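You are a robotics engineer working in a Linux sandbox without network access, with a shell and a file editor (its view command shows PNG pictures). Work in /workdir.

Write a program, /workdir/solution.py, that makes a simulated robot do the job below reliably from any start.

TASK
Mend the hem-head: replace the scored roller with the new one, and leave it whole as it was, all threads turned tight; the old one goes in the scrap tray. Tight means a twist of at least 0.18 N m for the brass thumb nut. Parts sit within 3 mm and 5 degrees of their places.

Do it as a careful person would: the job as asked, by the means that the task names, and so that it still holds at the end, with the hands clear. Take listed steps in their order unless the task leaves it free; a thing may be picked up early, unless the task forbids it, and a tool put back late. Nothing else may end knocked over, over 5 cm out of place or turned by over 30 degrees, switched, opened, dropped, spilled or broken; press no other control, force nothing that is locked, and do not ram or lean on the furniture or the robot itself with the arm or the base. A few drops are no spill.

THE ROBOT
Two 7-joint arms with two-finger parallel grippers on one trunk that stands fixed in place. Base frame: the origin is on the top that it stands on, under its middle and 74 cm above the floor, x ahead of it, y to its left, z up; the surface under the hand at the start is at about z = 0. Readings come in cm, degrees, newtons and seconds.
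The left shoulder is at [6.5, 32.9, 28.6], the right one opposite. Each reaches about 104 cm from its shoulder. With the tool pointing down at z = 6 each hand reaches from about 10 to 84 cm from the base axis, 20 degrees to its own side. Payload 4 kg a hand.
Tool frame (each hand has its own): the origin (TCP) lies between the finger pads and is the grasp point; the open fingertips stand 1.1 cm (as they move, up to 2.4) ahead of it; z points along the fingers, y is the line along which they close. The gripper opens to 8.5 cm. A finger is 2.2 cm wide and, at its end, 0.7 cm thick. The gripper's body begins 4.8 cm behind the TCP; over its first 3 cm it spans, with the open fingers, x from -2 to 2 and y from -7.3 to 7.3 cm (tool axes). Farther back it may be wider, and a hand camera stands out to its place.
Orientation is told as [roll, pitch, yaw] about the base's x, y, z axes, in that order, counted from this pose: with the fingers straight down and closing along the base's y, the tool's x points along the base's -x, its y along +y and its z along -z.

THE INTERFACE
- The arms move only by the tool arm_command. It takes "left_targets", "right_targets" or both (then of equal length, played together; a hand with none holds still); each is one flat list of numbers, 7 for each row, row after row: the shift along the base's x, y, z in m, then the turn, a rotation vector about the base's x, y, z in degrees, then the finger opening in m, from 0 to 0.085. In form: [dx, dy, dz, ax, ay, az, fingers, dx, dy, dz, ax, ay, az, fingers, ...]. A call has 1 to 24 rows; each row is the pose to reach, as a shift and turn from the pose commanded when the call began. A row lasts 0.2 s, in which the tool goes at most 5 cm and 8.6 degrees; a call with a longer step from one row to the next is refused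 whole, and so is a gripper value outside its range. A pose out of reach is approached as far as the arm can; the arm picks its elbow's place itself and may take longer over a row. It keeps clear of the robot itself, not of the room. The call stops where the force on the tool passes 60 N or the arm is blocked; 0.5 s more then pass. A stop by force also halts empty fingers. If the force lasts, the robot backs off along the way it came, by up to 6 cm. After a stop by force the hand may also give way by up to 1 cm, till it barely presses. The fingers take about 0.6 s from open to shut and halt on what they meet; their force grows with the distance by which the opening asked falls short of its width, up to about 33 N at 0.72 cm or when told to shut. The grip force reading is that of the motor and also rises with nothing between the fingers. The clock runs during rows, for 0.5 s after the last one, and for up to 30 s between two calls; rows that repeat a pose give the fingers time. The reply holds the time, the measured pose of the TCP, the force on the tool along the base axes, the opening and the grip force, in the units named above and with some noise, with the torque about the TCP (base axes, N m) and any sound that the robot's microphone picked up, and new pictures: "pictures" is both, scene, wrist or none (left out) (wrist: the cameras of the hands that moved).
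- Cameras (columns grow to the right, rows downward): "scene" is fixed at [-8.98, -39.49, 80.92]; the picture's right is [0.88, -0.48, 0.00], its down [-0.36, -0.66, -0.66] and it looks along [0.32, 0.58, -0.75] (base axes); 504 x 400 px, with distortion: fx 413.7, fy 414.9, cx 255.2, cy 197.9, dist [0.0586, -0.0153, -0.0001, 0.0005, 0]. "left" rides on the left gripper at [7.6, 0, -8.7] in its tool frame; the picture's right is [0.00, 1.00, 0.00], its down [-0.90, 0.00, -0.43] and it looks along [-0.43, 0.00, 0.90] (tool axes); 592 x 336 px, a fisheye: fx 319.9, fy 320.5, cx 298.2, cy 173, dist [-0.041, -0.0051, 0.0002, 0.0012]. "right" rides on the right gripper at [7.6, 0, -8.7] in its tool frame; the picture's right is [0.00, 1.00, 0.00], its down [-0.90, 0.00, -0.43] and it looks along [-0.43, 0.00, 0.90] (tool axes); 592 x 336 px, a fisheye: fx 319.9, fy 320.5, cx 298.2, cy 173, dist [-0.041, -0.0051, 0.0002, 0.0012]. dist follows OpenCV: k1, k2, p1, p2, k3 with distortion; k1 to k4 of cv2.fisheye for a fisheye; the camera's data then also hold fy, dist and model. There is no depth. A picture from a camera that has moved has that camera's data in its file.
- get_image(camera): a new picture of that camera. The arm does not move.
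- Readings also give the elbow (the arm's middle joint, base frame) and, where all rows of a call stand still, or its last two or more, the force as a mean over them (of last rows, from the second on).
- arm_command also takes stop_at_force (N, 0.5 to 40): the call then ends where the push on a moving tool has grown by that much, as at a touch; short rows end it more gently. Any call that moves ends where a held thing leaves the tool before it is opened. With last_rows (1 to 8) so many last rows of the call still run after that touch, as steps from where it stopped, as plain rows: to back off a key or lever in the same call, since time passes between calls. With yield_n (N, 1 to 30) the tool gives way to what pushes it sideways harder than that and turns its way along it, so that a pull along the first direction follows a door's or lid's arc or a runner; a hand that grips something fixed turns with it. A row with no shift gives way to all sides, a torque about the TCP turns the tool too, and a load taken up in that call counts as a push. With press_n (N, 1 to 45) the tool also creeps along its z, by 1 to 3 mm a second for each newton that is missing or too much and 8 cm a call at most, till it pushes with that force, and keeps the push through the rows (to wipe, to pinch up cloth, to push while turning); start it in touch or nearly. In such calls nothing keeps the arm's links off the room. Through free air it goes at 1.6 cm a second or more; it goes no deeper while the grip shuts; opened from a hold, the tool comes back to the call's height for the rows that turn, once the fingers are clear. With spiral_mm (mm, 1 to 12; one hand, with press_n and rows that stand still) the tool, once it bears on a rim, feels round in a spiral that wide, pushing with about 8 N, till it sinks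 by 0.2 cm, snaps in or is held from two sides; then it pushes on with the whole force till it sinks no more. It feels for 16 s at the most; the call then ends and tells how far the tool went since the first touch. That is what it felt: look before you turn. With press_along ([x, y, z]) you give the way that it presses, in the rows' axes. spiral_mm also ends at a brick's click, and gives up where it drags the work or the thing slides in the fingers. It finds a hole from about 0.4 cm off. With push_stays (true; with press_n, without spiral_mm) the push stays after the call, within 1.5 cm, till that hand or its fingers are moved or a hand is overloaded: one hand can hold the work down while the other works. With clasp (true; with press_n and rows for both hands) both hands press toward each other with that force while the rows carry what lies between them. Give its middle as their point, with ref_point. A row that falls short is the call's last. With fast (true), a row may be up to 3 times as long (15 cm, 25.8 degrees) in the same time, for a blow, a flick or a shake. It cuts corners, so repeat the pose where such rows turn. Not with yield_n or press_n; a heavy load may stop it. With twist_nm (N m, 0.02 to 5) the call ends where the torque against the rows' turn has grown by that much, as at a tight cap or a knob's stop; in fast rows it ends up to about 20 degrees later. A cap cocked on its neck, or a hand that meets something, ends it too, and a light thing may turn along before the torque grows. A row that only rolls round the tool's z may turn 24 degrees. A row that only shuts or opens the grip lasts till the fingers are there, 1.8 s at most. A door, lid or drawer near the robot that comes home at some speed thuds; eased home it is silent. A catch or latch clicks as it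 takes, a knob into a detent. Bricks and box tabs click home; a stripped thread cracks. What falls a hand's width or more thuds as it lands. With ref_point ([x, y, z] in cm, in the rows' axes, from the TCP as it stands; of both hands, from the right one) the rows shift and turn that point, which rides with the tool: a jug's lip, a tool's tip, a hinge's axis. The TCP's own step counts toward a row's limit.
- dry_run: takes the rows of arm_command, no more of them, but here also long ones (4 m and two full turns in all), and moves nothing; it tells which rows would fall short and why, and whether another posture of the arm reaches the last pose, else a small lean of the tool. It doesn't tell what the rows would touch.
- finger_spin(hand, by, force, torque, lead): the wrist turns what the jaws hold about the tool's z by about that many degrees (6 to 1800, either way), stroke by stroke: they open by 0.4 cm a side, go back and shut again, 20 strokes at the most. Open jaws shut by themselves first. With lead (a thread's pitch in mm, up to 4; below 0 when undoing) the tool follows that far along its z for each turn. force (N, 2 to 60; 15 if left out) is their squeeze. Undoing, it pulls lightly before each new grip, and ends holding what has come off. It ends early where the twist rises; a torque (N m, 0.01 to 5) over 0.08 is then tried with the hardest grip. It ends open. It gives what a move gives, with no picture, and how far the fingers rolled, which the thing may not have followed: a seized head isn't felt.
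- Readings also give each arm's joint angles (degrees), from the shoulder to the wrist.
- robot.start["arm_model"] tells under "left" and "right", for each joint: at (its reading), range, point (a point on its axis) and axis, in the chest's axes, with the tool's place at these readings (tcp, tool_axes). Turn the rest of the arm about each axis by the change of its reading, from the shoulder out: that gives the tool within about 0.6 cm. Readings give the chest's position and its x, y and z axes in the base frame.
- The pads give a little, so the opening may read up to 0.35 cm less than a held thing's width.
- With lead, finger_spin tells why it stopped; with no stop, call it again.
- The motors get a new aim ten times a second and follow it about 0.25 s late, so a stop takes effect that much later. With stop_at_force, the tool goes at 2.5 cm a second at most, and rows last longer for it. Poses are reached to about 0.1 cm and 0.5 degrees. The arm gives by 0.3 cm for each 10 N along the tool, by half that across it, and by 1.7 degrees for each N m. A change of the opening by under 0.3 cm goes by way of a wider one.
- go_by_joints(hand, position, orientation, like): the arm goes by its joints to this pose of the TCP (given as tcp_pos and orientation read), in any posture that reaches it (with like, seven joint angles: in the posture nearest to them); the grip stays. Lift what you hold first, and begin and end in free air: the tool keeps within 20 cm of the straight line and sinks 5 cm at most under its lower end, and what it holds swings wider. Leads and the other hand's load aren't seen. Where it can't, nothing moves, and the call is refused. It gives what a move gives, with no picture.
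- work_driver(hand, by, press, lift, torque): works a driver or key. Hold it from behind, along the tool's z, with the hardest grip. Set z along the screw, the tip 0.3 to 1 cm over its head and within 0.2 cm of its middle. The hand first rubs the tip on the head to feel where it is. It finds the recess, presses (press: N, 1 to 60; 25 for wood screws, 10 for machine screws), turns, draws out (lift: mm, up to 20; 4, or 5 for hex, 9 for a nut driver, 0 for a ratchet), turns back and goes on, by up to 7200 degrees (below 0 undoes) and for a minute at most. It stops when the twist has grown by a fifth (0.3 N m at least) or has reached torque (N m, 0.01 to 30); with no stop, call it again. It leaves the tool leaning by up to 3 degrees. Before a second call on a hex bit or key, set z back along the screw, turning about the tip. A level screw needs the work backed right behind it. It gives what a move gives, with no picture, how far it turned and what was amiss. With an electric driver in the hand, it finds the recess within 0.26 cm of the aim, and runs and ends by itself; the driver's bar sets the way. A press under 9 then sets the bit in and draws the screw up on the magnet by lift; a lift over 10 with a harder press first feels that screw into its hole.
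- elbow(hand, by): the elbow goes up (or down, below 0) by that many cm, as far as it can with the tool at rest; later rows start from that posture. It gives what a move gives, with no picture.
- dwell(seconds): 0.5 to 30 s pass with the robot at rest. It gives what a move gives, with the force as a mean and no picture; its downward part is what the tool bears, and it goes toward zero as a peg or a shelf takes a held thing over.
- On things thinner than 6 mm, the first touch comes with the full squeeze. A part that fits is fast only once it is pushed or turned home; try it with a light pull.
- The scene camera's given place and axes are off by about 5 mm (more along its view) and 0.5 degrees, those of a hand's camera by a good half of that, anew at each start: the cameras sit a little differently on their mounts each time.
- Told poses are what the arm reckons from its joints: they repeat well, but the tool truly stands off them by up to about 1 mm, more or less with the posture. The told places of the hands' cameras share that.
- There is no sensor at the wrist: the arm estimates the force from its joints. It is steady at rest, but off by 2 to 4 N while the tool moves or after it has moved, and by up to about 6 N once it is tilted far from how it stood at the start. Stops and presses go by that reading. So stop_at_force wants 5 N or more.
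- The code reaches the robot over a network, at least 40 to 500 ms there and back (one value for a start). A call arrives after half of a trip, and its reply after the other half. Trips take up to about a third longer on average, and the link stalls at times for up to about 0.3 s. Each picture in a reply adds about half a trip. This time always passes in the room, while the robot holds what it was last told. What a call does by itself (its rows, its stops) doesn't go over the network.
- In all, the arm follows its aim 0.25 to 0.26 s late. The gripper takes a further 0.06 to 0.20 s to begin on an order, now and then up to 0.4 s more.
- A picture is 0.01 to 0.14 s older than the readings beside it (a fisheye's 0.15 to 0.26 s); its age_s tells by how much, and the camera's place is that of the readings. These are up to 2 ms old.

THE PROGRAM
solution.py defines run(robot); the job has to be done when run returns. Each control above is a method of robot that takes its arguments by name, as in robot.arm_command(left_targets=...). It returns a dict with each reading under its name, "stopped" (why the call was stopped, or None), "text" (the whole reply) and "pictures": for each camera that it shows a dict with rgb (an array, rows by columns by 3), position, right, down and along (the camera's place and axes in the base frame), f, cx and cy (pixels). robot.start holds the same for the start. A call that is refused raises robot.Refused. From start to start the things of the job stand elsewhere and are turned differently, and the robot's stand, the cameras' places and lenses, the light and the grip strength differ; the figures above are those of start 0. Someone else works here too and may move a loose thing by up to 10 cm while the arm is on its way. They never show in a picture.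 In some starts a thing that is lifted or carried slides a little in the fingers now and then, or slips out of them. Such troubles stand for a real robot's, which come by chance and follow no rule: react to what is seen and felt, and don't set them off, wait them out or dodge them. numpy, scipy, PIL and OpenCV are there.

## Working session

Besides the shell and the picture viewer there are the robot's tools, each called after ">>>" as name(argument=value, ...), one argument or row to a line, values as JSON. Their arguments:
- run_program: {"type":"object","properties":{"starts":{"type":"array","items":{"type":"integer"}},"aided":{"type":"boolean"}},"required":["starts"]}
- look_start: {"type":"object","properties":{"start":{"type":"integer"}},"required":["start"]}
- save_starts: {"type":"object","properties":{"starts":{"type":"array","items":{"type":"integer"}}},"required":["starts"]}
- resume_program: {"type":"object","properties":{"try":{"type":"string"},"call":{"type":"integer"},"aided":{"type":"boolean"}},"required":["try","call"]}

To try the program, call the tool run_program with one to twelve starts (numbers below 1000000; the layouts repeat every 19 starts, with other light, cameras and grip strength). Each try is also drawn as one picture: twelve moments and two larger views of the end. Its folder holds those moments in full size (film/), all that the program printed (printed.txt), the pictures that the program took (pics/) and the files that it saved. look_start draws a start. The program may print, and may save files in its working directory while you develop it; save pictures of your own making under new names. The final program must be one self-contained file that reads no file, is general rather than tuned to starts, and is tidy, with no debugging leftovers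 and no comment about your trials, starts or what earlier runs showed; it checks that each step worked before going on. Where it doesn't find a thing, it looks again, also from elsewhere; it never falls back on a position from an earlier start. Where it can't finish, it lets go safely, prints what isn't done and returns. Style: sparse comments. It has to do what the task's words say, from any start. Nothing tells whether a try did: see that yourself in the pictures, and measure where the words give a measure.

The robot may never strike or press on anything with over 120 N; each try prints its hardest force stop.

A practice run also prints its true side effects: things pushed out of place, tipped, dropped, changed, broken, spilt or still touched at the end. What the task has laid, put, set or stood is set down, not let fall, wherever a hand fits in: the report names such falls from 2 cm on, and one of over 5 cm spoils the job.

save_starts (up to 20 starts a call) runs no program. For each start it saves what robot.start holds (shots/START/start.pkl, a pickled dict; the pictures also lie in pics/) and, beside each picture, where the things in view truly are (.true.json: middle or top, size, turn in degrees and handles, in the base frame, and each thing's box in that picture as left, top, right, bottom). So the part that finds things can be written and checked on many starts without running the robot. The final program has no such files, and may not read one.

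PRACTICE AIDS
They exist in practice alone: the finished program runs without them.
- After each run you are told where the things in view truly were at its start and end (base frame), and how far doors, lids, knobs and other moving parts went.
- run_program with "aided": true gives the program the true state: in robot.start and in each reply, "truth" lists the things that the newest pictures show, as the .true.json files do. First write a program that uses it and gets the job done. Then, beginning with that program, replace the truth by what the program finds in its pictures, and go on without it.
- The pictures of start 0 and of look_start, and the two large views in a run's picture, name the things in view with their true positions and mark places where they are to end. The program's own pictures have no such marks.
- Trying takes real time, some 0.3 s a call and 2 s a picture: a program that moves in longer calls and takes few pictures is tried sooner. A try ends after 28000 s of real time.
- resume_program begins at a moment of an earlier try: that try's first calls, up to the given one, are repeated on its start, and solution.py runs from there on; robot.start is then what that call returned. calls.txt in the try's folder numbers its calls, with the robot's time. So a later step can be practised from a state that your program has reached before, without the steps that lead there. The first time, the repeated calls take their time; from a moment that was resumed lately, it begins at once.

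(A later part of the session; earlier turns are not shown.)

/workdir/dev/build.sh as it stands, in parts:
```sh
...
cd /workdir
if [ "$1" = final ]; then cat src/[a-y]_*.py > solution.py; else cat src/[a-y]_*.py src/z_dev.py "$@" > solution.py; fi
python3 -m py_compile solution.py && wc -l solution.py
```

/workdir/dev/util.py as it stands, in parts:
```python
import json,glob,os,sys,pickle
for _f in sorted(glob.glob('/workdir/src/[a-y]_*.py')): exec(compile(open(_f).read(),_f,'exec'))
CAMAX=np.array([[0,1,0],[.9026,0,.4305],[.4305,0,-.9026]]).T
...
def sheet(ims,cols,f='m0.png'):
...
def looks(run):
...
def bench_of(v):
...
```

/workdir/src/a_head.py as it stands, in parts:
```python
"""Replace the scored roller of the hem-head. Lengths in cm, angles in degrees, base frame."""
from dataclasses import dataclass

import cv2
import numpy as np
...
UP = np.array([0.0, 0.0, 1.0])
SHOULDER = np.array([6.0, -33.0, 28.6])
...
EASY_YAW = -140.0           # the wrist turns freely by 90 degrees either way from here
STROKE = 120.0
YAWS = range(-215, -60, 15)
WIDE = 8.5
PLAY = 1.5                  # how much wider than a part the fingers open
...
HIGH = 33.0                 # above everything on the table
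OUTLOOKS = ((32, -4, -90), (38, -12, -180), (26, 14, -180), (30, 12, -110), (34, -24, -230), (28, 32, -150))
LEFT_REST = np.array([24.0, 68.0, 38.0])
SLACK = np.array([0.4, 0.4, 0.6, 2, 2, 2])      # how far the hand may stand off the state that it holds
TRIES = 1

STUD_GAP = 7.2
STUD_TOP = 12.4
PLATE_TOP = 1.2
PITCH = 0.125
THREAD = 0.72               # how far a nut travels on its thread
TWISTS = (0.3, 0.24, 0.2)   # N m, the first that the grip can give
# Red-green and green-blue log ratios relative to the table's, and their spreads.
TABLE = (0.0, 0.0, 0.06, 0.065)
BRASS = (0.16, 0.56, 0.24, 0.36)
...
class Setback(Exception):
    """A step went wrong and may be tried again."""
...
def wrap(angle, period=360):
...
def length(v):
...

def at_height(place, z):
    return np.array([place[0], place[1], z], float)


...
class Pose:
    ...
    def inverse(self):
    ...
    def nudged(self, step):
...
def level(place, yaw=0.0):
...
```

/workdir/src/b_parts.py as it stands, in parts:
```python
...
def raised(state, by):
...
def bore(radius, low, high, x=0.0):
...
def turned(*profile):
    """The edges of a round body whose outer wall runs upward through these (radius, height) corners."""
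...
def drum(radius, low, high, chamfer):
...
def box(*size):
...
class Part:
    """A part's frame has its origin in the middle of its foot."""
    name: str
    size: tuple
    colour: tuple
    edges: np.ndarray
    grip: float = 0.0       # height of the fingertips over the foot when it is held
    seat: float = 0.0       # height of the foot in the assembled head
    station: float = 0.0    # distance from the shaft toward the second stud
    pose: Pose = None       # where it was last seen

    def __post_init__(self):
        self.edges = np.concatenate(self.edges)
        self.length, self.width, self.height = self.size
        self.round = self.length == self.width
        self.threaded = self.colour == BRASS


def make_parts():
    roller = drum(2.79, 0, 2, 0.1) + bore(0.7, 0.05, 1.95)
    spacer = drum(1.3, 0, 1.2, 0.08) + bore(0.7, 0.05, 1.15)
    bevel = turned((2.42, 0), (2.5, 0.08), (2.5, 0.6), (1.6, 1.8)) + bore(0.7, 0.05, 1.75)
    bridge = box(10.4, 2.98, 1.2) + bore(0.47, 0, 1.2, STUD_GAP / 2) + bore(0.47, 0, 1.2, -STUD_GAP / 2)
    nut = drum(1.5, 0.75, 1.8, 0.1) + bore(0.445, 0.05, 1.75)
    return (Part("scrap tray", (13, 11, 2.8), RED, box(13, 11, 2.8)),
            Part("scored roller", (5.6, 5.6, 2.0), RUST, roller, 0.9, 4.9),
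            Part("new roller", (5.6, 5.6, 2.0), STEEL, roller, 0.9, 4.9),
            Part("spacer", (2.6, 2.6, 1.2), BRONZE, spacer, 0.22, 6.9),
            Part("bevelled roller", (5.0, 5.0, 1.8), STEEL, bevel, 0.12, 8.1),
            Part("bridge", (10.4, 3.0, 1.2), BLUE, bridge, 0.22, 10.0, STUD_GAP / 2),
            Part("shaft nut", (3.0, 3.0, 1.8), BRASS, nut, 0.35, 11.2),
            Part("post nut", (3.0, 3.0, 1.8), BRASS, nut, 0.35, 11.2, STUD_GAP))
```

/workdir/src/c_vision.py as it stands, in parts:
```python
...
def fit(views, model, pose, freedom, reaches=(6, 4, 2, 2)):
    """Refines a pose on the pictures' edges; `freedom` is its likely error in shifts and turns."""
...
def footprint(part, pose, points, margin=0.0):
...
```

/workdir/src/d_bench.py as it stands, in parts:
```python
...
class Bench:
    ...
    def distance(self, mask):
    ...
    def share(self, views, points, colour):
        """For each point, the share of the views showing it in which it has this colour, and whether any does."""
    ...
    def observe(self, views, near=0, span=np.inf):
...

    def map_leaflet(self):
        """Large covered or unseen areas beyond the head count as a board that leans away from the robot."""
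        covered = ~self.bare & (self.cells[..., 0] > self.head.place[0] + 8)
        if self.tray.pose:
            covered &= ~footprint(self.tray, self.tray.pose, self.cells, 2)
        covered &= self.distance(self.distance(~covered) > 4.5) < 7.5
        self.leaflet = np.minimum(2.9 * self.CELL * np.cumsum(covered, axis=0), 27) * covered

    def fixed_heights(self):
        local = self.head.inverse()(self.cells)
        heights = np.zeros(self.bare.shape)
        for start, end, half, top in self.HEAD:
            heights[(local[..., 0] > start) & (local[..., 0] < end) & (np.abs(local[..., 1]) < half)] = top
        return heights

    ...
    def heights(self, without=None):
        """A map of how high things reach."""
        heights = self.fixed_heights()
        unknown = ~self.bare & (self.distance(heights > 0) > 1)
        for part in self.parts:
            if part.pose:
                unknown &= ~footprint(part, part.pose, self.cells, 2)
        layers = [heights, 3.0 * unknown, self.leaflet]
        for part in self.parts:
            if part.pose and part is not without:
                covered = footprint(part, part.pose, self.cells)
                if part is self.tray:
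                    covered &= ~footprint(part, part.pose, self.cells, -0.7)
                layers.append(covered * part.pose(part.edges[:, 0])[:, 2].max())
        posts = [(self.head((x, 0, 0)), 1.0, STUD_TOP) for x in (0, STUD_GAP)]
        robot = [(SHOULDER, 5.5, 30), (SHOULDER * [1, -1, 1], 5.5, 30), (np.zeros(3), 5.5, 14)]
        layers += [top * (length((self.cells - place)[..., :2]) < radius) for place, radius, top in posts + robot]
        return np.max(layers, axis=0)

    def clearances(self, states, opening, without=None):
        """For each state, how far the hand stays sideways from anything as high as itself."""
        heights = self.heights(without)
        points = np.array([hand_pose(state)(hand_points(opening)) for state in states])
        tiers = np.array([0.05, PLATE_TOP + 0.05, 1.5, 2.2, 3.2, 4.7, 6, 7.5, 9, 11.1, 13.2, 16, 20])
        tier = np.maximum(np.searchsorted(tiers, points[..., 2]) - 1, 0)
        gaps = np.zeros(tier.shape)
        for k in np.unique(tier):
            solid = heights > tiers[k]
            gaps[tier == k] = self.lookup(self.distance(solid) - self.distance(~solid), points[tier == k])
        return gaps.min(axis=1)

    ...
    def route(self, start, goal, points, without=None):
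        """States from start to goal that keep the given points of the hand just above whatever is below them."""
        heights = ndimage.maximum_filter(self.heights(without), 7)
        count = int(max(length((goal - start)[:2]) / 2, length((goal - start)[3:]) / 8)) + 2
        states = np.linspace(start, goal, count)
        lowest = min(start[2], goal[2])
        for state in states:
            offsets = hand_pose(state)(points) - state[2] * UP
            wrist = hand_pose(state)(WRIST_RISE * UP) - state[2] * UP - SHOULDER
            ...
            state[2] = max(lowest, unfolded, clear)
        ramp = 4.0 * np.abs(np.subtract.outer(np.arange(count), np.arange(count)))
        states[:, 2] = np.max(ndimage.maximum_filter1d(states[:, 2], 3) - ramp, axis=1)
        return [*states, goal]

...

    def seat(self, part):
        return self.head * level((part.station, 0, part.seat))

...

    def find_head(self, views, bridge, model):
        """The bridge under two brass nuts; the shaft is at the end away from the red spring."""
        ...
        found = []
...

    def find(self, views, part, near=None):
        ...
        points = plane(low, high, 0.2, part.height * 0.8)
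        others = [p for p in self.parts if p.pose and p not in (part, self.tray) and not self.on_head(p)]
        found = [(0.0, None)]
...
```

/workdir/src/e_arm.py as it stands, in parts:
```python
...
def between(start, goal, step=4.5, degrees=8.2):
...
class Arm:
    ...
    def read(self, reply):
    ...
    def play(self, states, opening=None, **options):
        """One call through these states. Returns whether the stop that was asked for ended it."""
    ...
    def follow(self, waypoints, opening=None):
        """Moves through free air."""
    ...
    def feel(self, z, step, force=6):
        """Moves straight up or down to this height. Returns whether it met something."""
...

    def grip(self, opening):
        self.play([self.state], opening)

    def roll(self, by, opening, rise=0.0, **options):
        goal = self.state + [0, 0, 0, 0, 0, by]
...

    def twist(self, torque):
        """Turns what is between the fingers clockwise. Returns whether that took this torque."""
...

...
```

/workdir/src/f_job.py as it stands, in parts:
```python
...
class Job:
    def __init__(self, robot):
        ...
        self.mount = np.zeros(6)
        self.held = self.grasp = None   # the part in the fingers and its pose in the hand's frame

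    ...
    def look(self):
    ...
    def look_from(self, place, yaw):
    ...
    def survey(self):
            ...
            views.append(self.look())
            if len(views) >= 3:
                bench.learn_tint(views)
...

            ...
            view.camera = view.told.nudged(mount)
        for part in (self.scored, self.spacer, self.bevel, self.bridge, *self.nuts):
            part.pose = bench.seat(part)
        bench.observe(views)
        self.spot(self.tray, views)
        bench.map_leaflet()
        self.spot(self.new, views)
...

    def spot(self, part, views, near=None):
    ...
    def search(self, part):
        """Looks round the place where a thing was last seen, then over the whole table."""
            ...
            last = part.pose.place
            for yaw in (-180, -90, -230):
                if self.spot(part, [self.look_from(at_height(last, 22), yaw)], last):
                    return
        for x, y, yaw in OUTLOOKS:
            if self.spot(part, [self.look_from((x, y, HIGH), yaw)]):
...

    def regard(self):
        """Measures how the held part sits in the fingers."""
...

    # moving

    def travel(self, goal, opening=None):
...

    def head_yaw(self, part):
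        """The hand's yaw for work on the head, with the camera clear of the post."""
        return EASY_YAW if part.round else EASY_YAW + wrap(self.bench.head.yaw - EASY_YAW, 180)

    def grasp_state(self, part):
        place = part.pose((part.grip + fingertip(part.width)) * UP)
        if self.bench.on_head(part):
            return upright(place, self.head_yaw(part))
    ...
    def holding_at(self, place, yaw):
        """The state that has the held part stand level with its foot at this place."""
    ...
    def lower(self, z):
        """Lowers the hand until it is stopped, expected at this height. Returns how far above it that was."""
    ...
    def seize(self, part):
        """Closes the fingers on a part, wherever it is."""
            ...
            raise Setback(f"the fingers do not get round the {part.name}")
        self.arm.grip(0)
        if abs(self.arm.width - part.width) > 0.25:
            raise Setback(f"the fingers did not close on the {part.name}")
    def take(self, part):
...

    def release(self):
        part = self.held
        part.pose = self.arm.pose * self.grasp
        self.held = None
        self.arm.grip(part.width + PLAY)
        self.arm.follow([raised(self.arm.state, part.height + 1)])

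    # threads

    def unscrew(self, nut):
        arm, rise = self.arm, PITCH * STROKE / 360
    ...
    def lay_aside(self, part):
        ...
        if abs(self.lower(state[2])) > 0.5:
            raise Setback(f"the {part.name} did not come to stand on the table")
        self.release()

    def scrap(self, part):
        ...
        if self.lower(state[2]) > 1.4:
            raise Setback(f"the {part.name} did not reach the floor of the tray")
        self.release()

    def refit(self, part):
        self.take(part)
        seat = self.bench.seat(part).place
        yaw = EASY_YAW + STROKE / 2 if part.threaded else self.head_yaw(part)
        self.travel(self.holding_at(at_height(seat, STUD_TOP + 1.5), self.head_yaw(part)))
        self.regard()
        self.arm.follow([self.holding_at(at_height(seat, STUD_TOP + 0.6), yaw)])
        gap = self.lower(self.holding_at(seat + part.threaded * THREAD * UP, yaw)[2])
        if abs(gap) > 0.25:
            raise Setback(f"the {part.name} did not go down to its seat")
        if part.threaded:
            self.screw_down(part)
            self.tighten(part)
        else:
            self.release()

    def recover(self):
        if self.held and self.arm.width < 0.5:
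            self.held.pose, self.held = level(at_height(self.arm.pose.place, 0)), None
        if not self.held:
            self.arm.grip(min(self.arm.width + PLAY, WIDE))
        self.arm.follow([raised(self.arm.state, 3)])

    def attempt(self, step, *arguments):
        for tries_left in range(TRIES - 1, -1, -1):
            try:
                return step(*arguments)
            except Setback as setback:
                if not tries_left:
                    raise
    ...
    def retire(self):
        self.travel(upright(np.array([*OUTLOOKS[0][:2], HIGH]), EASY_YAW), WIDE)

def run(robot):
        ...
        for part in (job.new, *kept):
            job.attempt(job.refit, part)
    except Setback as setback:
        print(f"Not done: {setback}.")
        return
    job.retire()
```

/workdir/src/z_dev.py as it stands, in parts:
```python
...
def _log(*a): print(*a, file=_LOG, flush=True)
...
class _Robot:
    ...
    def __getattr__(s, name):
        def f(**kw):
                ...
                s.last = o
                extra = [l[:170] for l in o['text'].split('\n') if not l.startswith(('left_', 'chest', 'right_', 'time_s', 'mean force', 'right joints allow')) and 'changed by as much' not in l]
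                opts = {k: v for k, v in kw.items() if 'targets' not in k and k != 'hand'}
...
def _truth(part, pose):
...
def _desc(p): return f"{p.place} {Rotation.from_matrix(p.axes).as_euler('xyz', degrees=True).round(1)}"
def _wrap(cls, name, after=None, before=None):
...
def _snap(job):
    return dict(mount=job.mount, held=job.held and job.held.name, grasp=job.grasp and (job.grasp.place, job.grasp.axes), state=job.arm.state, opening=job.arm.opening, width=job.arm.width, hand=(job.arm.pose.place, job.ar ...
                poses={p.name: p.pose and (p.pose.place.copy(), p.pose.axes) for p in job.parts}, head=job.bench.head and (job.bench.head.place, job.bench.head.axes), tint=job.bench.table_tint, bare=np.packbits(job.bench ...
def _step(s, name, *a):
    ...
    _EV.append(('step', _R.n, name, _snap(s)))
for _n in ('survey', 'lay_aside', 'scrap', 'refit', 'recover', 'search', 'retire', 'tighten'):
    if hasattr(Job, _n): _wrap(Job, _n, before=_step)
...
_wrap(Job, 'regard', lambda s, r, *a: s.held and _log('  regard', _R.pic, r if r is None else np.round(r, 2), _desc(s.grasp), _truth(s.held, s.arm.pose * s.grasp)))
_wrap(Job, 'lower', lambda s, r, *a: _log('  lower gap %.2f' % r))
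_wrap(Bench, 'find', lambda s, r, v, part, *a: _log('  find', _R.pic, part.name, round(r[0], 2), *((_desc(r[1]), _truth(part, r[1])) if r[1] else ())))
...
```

```bash
cd /workdir && python3 - <<'E'
def sub(p,*pairs):
    p='/workdir/src/'+p;s=open(p).read()
    for a,b in pairs:
        if isinstance(a,tuple):
            i=s.index(a[0]);j=s.index(a[1],i) if a[1] else len(s);s=s[:i]+b+s[j:]
        else:
            assert a in s,a;s=s.replace(a,b)
    open(p,'w').write(s)
open('/workdir/dev/ed.py','w').write('''def sub(p,*pairs):
    p='/workdir/src/'+p;s=open(p).read()
    for a,b in pairs:
        if isinstance(a,tuple):
            i=s.index(a[0]);j=s.index(a[1],i+1) if a[1] else len(s);s=s[:i]+b+s[j:]
        else:
            assert a in s,a;s=s.replace(a,b)
    open(p,'w').write(s)
''')
sub('b_parts.py',(("    roller = drum","    return (Part("),'''    roller = drum(2.81, 0, 2, 0.145) + bore(0.65, 0.14, 1.86)
    spacer = drum(1.3, 0, 1.2, 0.05) + bore(0.645, 0.09, 1.11)
    bevel = turned((2.46, 0), (2.52, 0.06), (2.52, 0.88), (1.62, 1.8)) + bore(0.66, 0.16, 1.64)
    bridge = box(10.4, 3.0, 1.2) + bore(0.47, 0, 1.2, STUD_GAP / 2) + bore(0.47, 0, 1.2, -STUD_GAP / 2)
    nut = drum(1.5, 0.78, 1.8, 0.075) + bore(0.45, 0.02, 1.78)
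'''),("    pose: Pose = None       # where it was last seen\n","    home: Pose = None       # where it belongs, as the camera sees it\n    pose: Pose = None       # where it was last seen\n"),
("bevel, 0.12, 8.1","bevel, 0.15, 8.1"))
sub('a_head.py',("TABLE = (0.0, 0.0, 0.06, 0.065)","TABLE = (-0.02, 0.0, 0.11, 0.065)"),
("OUTLOOKS = ((32, -4, -90), (38, -12, -180), (26, 14, -180), (30, 12, -110), (34, -24, -230), (28, 32, -150))","OUTLOOKS = ((28, 10, -10), (32, -4, -90), (36, -12, -180), (25, 14, -180), (34, -26, -230), (27, 27, -150))"))
sub('d_bench.py',(("    def map_leaflet","    def fixed_heights"),'''    def map_leaflet(self, views):
        """Large covered or unseen areas beyond the head count as a board that leans away from the robot."""
        covered = (self.share(views, self.cells, TABLE)[0] < 0.9) & (self.cells[..., 0] > self.head.place[0] + 7.5)
        if self.tray.pose:
            covered &= ~footprint(self.tray, self.tray.pose, self.cells, 2)
        covered = ndimage.binary_fill_holes(covered)
        covered &= self.distance(self.distance(~covered) > 4.5) < 9
        self.leaflet = np.minimum(2.9 * self.CELL * np.cumsum(covered, axis=0), 27) * covered

'''),
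("""        posts = [(self.head((x, 0, 0)), 1.0, STUD_TOP) for x in (0, STUD_GAP)]
        robot = [(SHOULDER, 5.5, 30), (SHOULDER * [1, -1, 1], 5.5, 30), (np.zeros(3), 5.5, 14)]
        layers += [top * (length((self.cells - place)[..., :2]) < radius) for place, radius, top in posts + robot]
""","""        posts = [(self.head((x, 0, 0)), 1.0, STUD_TOP) for x in (0, STUD_GAP)] + [(np.zeros(3), 5.5, 14)]
        layers += [top * (length((self.cells - place)[..., :2]) < radius) for place, radius, top in posts]
"""),
("tiers = np.array([0.05, PLATE_TOP + 0.05, 1.5, 2.2,","tiers = np.array([0.05, PLATE_TOP + 0.05, 2.2,"),
("length((goal - start)[:2]) / 2,","length((goal - start)[:2]) / 3,"),
("ramp = 4.0 *","ramp = 3.0 *"),
(("    def seat(self","    def find_head"),""),
)
sub('b_parts.py',("        self.threaded = self.colour == BRASS\n","""        self.threaded = self.colour == BRASS

    @property
    def on_head(self):
        if not self.pose or not self.home:
            return False
        return length((self.pose.place - self.home.place)[:2]) < 0.5 and self.seat - 0.5 < self.pose.place[2] < STUD_TOP
"""))
sub('d_bench.py',("not self.on_head(p)","not p.on_head"))
sub('e_arm.py',("    def grip(self, opening):",'''    def tug(self):
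        """Pulls lightly on what the fingers hold and comes back. Returns whether it rose."""
        state, before = self.state, self.pose.place[2]
        self.feel(before + 0.45, 0.12)
        rose = self.pose.place[2] > before + 0.25
        self.play([state])
        return rose

    def grip(self, opening):'''))
sub('f_job.py',("            if len(views) >= 3:","            if len(views) >= 4:"),
(("        for part in (self.scored, self.spacer","        bench.observe(views)"),'''        for part in self.parts[1:]:
            part.home = head * level((part.station, 0, part.seat))
            part.pose = None if part is self.new else part.home
'''),
("bench.map_leaflet()","bench.map_leaflet(views)"),
(("    def regard","    # moving"),'''    def confirm(self, part):
        """Checks that a part is where it is thought to be, and refines that."""
        quality, pose = fit([self.look()], part.edges, part.pose, (0.3, 0.3, 0, 0, 0, 0 if part.round else 2))
        if quality < 0.35:
            self.lost = part
            raise Setback(f"the {part.name} is not where it should be")
        part.pose = pose
        return quality

    def regard(self):
        """Measures how the held part sits in the fingers."""
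        view, part = self.look(), self.held
        freedom = (0.3, 0.1, 0.2, 0.3, 5, 0 if part.round else 0.5)
        quality, pose = fit([view], part.edges, self.arm.pose * self.grasp, freedom)
        if quality < 0.6:
            for x, z, pitch in product((-0.6, 0, 0.6), (0, -0.5), (-15, 0, 15)):
                guess = (self.arm.pose * self.grasp).nudged((x, 0, z, 0, pitch, 0))
                quality, pose = max((quality, pose), fit([view], part.edges, guess, freedom, (10, 6, 4, 2, 2)), key=first)
        self.grasp = self.arm.pose.inverse() * pose
        return quality

'''),
("        self.held = self.grasp = None ","        self.lost = None\n        self.held = self.grasp = None "),
("self.bench.on_head(part)","part.on_head"),
("        self.arm.grip(0)\n        if abs(self.arm.width","""        untouched = part.pose is part.home
        self.confirm(part)
        if untouched:
            part.home = part.pose
        self.arm.grip(0)
        if abs(self.arm.width"""),
("        self.arm.follow([raised(self.arm.state, part.height + 1)])\n","        self.arm.follow([raised(self.arm.state, part.height + 1)])\n        self.confirm(part)\n"),
("    def release(self):\n        part = self.held\n        part.pose = self.arm.pose * self.grasp\n","    def release(self, z):\n        part, pose = self.held, self.arm.pose * self.grasp\n        part.pose = level(at_height(pose.place, z), pose.yaw)\n"),
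(("    def unscrew","    # steps"),'''    def stroke(self, nut, way, **options):
        """Takes a new grip on a nut and turns it, counterclockwise for way 1. Returns whether it was stopped."""
        arm, rise = self.arm, way * PITCH * STROKE / 360
        arm.roll(EASY_YAW - way * STROKE / 2, nut.width + 0.9, self.grasp_state(nut))
        nut.pose = nut.home * level(np.clip(nut.pose.place[2] + rise - nut.seat, 0, THREAD) * UP)
        return arm.roll(EASY_YAW + way * STROKE / 2, 0, self.grasp_state(nut), **options)

    def unscrew(self, nut):
        for _ in range(STROKES):
            self.stroke(nut, 1)
            if nut.pose.place[2] > nut.seat + THREAD - 0.01 and self.arm.tug():
                return
        raise Setback(f"the {nut.name} does not come off its thread")

    def start_thread(self, nut):
        for _ in range(6):
            self.stroke(nut, -1, press_n=4, twist_nm=0.3)
            if not self.arm.tug():
                return
            nut.pose = nut.home * level(THREAD * UP)
        raise Setback(f"the {nut.name} does not catch its thread")

    def tighten(self, nut):
        """Returns whether the nut is down on the bridge and takes the twist."""
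        for torque in TWISTS:
            self.arm.roll(EASY_YAW, nut.width + PLAY, self.grasp_state(nut))
            if self.arm.twist(torque):
                self.arm.roll(EASY_YAW, nut.width + PLAY, self.grasp_state(nut))
                view = self.look()
                guesses = [nut.home * level(z * UP) for z in np.linspace(0, THREAD, 4)]
                nut.pose = max((fit([view], nut.edges, g, (0.03, 0.03, 0.3, 0, 0, 0)) for g in guesses), key=first)[1]
                return nut.pose.place[2] < nut.seat + 0.2
        return False

    def fasten(self, nut):
        self.seize(nut)
        self.start_thread(nut)
        for _ in range(STROKES):
            bears = self.stroke(nut, -1, twist_nm=0.25)
            if bears and self.tighten(nut):
                return self.arm.follow([raised(self.arm.state, nut.height + 1)])
        raise Setback(f"the {nut.name} does not get tight")

'''),
('''come to stand on the table")
        self.release()''','''come to stand on the table")
        self.release(0)'''),
('''floor of the tray")
        self.release()''','''floor of the tray")
        self.release(0.4)
        self.new.home = part.home'''),
(("    def refit","    def attempt"),'''    def refit(self, part):
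        self.take(part)
        arm, yaw = self.arm, self.head_yaw(part)
        seat = part.home(part.threaded * THREAD * UP)
        self.travel(self.holding_at(at_height(seat, STUD_TOP + 1.5), yaw))
        self.regard()
        arm.follow([self.holding_at(at_height(seat, STUD_TOP + 0.6), yaw)])
        down = self.holding_at(seat, yaw)[2]
        gap = self.lower(down)
        for _ in range(2):
            if gap > 0.25:
                arm.play([arm.state] * 2, press_n=6, spiral_mm=3)
                gap = self.lower(down)
        if abs(gap) > 0.25:
            raise Setback(f"the {part.name} did not go down to its seat")
        self.release(seat[2])

    def recover(self):
        if self.held and self.arm.width < self.held.width - 0.5:
            self.lost, self.held = self.held, None
            self.lost.pose = level(at_height(self.arm.pose.place, 0))
        if not self.held:
            self.arm.grip(min(self.arm.width + PLAY, WIDE))
        self.arm.follow([raised(self.arm.state, 3)])
        if self.lost:
            self.search(self.lost)
            self.lost = None

'''),
("            job.attempt(job.refit, part)\n","            job.attempt(job.refit, part)\n            if part.threaded:\n                job.attempt(job.fasten, part)\n"),
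("EASY_YAW + wrap(self.bench.head.yaw - EASY_YAW, 180)","EASY_YAW + wrap(part.home.yaw - EASY_YAW, 180)"),
("*OUTLOOKS[0][:2]","*OUTLOOKS[1][:2]"),
("""            for yaw in (-180, -90, -230):
                if self.spot(part, [self.look_from(at_height(last, 22), yaw)], last):
                    return
""","""            views = [self.look_from(at_height(last, 20), yaw) for yaw in (-75, -160, -245)]
            if self.spot(part, views, last):
                return
"""))
sub('e_arm.py',(("    def roll","    def twist"),'''    def roll(self, yaw, opening, goal, **options):
        """Sets the fingers, rolls the hand to this yaw and ends at the goal's place."""
        states = [self.state, *between(self.state, np.r_[self.state[:5], yaw], degrees=22), np.r_[goal[:5], yaw]]
        return self.play(states, opening, **options)

'''))
sub('a_head.py',("from dataclasses import dataclass\n","from dataclasses import dataclass\nfrom itertools import product\n"),("STROKE = 120.0\n","STROKE = 120.0\nSTROKES = 28\n"),("TRIES = 1","TRIES = 3"),
("def at_height","def first(pair):\n    return pair[0]\n\n\ndef at_height"))
sub('z_dev.py',("'tighten'):","'tighten', 'fasten'):"),("_wrap(Job, 'lower'","_wrap(Job, 'confirm', lambda s, r, p: _log('  confirm', _R.pic, np.round(r or 0, 2), _desc(p.pose), _truth(p, p.pose)))\n_wrap(Job, 'tighten', lambda s, r, p: _log('  tight', _R.pic, r, _desc(p.pose), _truth(p, p.pose)))\n_wrap(Job, 'lower'"),
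("head=job.bench.head","homes={p.name: p.home and (p.home.place.copy(), p.home.axes) for p in job.parts}, head=job.bench.head"),("'right joints allow'","'right joints allow', 'left joints allow'"),("and 'changed by as much' not in l]","and 'changed by as much' not in l and name != 'elbow']"))
E
dev/build.sh; cat > dev/t3.py <<'E'
exec(open('dev/util.py').read())
ims=[]
for r in sys.argv[1:]:
    L=list(looks(r).values());b,P=bench_of(L[-1]);V=[v for v in L if v.hand.place[2]>30 and v.n<20]
    for v in V: v.camera=v.told.nudged(L[-1].s['mount'])
    b.observe(V);b.map_leaflet(V)
    H=b.heights();i=np.dstack([np.clip(H*9,0,255),b.bare*120,(H>0)*150]).astype(np.uint8);i=cv2.resize(i,None,fx=1.5,fy=1.5,interpolation=0)
    t=[t for v in V for t in v.truth if t['name']=='leaflet' and 'centre' in t][0];c=level(t['centre'],t['yaw'])([[21,9.65,0],[21,-9.65,0],[-21,-9.65,0],[-21,9.65,0]])
    cv2.polylines(i,[((c[:,:2]-b.LOW)*3)[:,::-1].astype(np.int32)],True,(255,255,255));ims.append(i)
sheet(ims,4)
E
```

```text
1063 solution.py
```

>>> run_program(
  starts=[0,2,4,5,6,7],
  aided=true,
)

```text
start 0: the program ran to its end; ended at 777 s after 436 calls; force stops 0; side effects: none; picture: runs/013_start0/film.png
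truly, at the start (base frame, cm): new roller middle [30.9, 8.0, 1.0], turned -179.0 degrees; bevelled pre-hem roller middle [19.0, 6.0, 9.0], turned -90.0 degrees; blue bearing bridge middle [19.0, 9.6, 10.6], turned -90.0 degrees; brass thumb nut middle [19.0, 6.0, 12.1], turned -90.0 degrees; brass thumb nut middle [19.0, 13.2, 12.1], turned -90.0 degrees; scored roller middle [19.0, 6.0, 5.9], turned -90.0 degrees; scrap tray top [13.3, -12.7, 0.4], turned -91.0 degrees; leaflet middle [49.3, 12.5, 13.3], turned -92.0 degrees; scrap tray middle [13.3, -12.7, 1.4], turned -91.0 degrees
truly, at the end (base frame, cm): new roller middle [19.0, 6.0, 5.9], turned -179.0 degrees; bevelled pre-hem roller middle [19.0, 6.0, 9.0], turned -89.0 degrees; blue bearing bridge middle [19.0, 9.6, 10.6], turned -90.0 degrees; brass thumb nut middle [19.0, 6.0, 12.1], turned -57.0 degrees; brass thumb nut middle [19.0, 13.2, 12.1], turned -59.0 degrees; scored roller middle [13.2, -12.8, 1.4], turned -134.0 degrees; scrap tray top [13.3, -12.7, 0.4], turned -91.0 degrees; leaflet middle [49.3, 12.5, 13.3], turned -92.0 degrees; scrap tray middle [13.3, -12.7, 1.4], turned -91.0 degrees
calls 436 t 777.1 cpu 9

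start 2: the program ran to its end; ended at 827 s after 434 calls; force stops 0; side effects: none; picture: runs/013_start2/film.png
truly, at the start (base frame, cm): new roller middle [24.1, -3.2, 1.0], turned -87.0 degrees; bevelled pre-hem roller middle [19.0, 16.0, 9.0], turned -90.0 degrees; blue bearing bridge middle [19.0, 19.6, 10.6], turned -90.0 degrees; brass thumb nut middle [19.0, 16.0, 12.1], turned -90.0 degrees; brass thumb nut middle [19.0, 23.2, 12.1], turned -90.0 degrees; scored roller middle [19.0, 16.0, 5.9], turned -90.0 degrees; scrap tray top [11.0, -16.0, 0.4], turned -90.0 degrees; leaflet middle [41.7, 25.1, 13.3], turned -104.0 degrees; scrap tray middle [11.0, -16.0, 1.4], turned -90.0 degrees
truly, at the end (base frame, cm): new roller middle [19.0, 16.0, 5.9], turned -57.0 degrees; bevelled pre-hem roller middle [19.0, 16.0, 9.0], turned -89.0 degrees; blue bearing bridge middle [19.0, 19.6, 10.6], turned -90.0 degrees; brass thumb nut middle [19.0, 16.0, 12.1], turned -59.0 degrees; brass thumb nut middle [19.0, 23.2, 12.1], turned -90.0 degrees; scored roller middle [10.9, -16.5, 1.4], turned -103.0 degrees; scrap tray top [11.0, -16.0, 0.4], turned -90.0 degrees; leaflet middle [41.7, 25.1, 13.3], turned -104.0 degrees; scrap tray middle [11.0, -16.0, 1.4], turned -90.0 degrees
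calls 434 t 826.5 cpu 9

start 4: the program ran to its end; ended at 913 s after 434 calls; force stops 0; side effects: none; picture: runs/013_start4/film.png
truly, at the start (base frame, cm): new roller middle [5.8, 14.2, 1.0], turned 132.0 degrees; bevelled pre-hem roller middle [19.0, 26.0, 9.0], turned -90.0 degrees; blue bearing bridge middle [19.0, 29.6, 10.6], turned -90.0 degrees; brass thumb nut middle [19.0, 26.0, 12.1], turned -90.0 degrees; brass thumb nut middle [19.0, 33.2, 12.1], turned -90.0 degrees; scored roller middle [19.0, 26.0, 5.9], turned -90.0 degrees; scrap tray top [17.0, -0.3, 0.4], turned 58.0 degrees; leaflet middle [44.1, 31.3, 13.3], turned -85.0 degrees; scrap tray middle [17.0, -0.3, 1.4], turned 58.0 degrees
truly, at the end (base frame, cm): new roller middle [19.0, 26.0, 5.9], turned 131.0 degrees; bevelled pre-hem roller middle [18.9, 26.0, 9.0], turned -89.0 degrees; blue bearing bridge middle [19.1, 29.6, 10.6], turned -90.0 degrees; brass thumb nut middle [19.0, 26.0, 12.1], turned -58.0 degrees; brass thumb nut middle [19.0, 33.2, 12.1], turned -58.0 degrees; scored roller middle [17.1, -0.3, 1.4], turned -120.0 degrees; scrap tray top [17.0, -0.3, 0.4], turned 58.0 degrees; scrap tray middle [17.0, -0.3, 1.4], turned 58.0 degrees; leaflet middle [44.1, 31.3, 13.3], turned -85.0 degrees
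calls 434 t 913.2 cpu 9

start 5: the program ran to its end; ended at 800 s after 457 calls; force stops 0; side effects: none; picture: runs/013_start5/film.png
truly, at the start (base frame, cm): new roller middle [10.7, -1.6, 1.0], turned -69.0 degrees; bevelled pre-hem roller middle [19.0, 16.0, 9.0], turned -90.0 degrees; blue bearing bridge middle [19.0, 19.6, 10.6], turned -90.0 degrees; brass thumb nut middle [19.0, 16.0, 12.1], turned -90.0 degrees; brass thumb nut middle [19.0, 23.2, 12.1], turned -90.0 degrees; scored roller middle [19.0, 16.0, 5.9], turned -90.0 degrees; scrap tray top [11.0, -16.0, 0.4], turned -90.0 degrees; leaflet middle [50.6, 11.0, 13.3], turned -87.0 degrees
truly, at the end (base frame, cm): new roller middle [19.0, 16.0, 5.9], turned -24.0 degrees; bevelled pre-hem roller middle [19.0, 16.0, 9.0], turned -89.0 degrees; blue bearing bridge middle [19.0, 19.6, 10.6], turned -90.0 degrees; brass thumb nut middle [19.0, 16.0, 12.1], turned -63.0 degrees; brass thumb nut middle [19.0, 23.2, 12.1], turned -60.0 degrees; scored roller middle [10.9, -16.3, 1.4], turned -84.0 degrees; scrap tray top [11.0, -16.0, 0.4], turned -90.0 degrees; leaflet middle [50.6, 11.0, 13.3], turned -87.0 degrees; scrap tray middle [11.0, -16.0, 1.4], turned -90.0 degrees
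Trying again: the part left the fingers.
calls 457 t 800.0 cpu 10

start 6: the program ran to its end; ended at 817 s after 435 calls; force stops 0; side effects: none; picture: runs/013_start6/film.png
truly, at the start (base frame, cm): new roller middle [28.2, 1.8, 1.0], turned -43.0 degrees; bevelled pre-hem roller middle [19.0, 16.0, 9.0], turned -90.0 degrees; blue bearing bridge middle [19.0, 19.6, 10.6], turned -90.0 degrees; brass thumb nut middle [19.0, 16.0, 12.1], turned -90.0 degrees; brass thumb nut middle [19.0, 23.2, 12.1], turned -90.0 degrees; scored roller middle [19.0, 16.0, 5.9], turned -90.0 degrees; scrap tray top [11.0, -16.0, 0.4], turned -90.0 degrees; leaflet middle [44.3, 6.4, 13.3], turned -87.0 degrees
truly, at the end (base frame, cm): new roller middle [19.0, 16.0, 5.9], turned -43.0 degrees; bevelled pre-hem roller middle [19.0, 16.0, 9.0], turned -89.0 degrees; blue bearing bridge middle [19.0, 19.6, 10.6], turned -90.0 degrees; brass thumb nut middle [19.0, 16.0, 12.1], turned -60.0 degrees; brass thumb nut middle [19.0, 23.2, 12.1], turned -58.0 degrees; scored roller middle [10.8, -16.3, 1.4], turned -103.0 degrees; scrap tray top [11.0, -16.0, 0.4], turned -90.0 degrees; leaflet middle [44.3, 6.4, 13.3], turned -87.0 degrees; scrap tray middle [11.0, -16.0, 1.4], turned -90.0 degrees
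calls 435 t 816.5 cpu 10

start 7: the program ran to its end; ended at 808 s after 431 calls; force stops 0; side effects: none; picture: runs/013_start7/film.png
truly, at the start (base frame, cm): new roller middle [26.1, -3.0, 1.0], turned -168.0 degrees; bevelled pre-hem roller middle [19.0, 16.0, 9.0], turned -90.0 degrees; blue bearing bridge middle [19.0, 19.6, 10.6], turned -90.0 degrees; brass thumb nut middle [19.0, 16.0, 12.1], turned -90.0 degrees; brass thumb nut middle [19.0, 23.2, 12.1], turned -90.0 degrees; scored roller middle [19.0, 16.0, 5.9], turned -90.0 degrees; scrap tray top [11.0, -16.0, 0.4], turned -90.0 degrees; leaflet middle [45.7, 15.0, 13.3], turned -94.0 degrees; scrap tray middle [11.0, -16.0, 1.4], turned -90.0 degrees
truly, at the end (base frame, cm): new roller middle [19.0, 16.0, 5.9], turned -168.0 degrees; bevelled pre-hem roller middle [19.0, 16.0, 9.0], turned -89.0 degrees; blue bearing bridge middle [19.0, 19.7, 10.6], turned -90.0 degrees; brass thumb nut middle [19.0, 16.0, 12.1], turned -43.0 degrees; brass thumb nut middle [19.0, 23.2, 12.1], turned -74.0 degrees; scored roller middle [10.8, -16.3, 1.4], turned -103.0 degrees; scrap tray top [11.0, -16.0, 0.4], turned -90.0 degrees; leaflet middle [45.7, 15.0, 13.3], turned -94.0 degrees; scrap tray middle [11.0, -16.0, 1.4], turned -90.0 degrees
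calls 431 t 808.0 cpu 9
```

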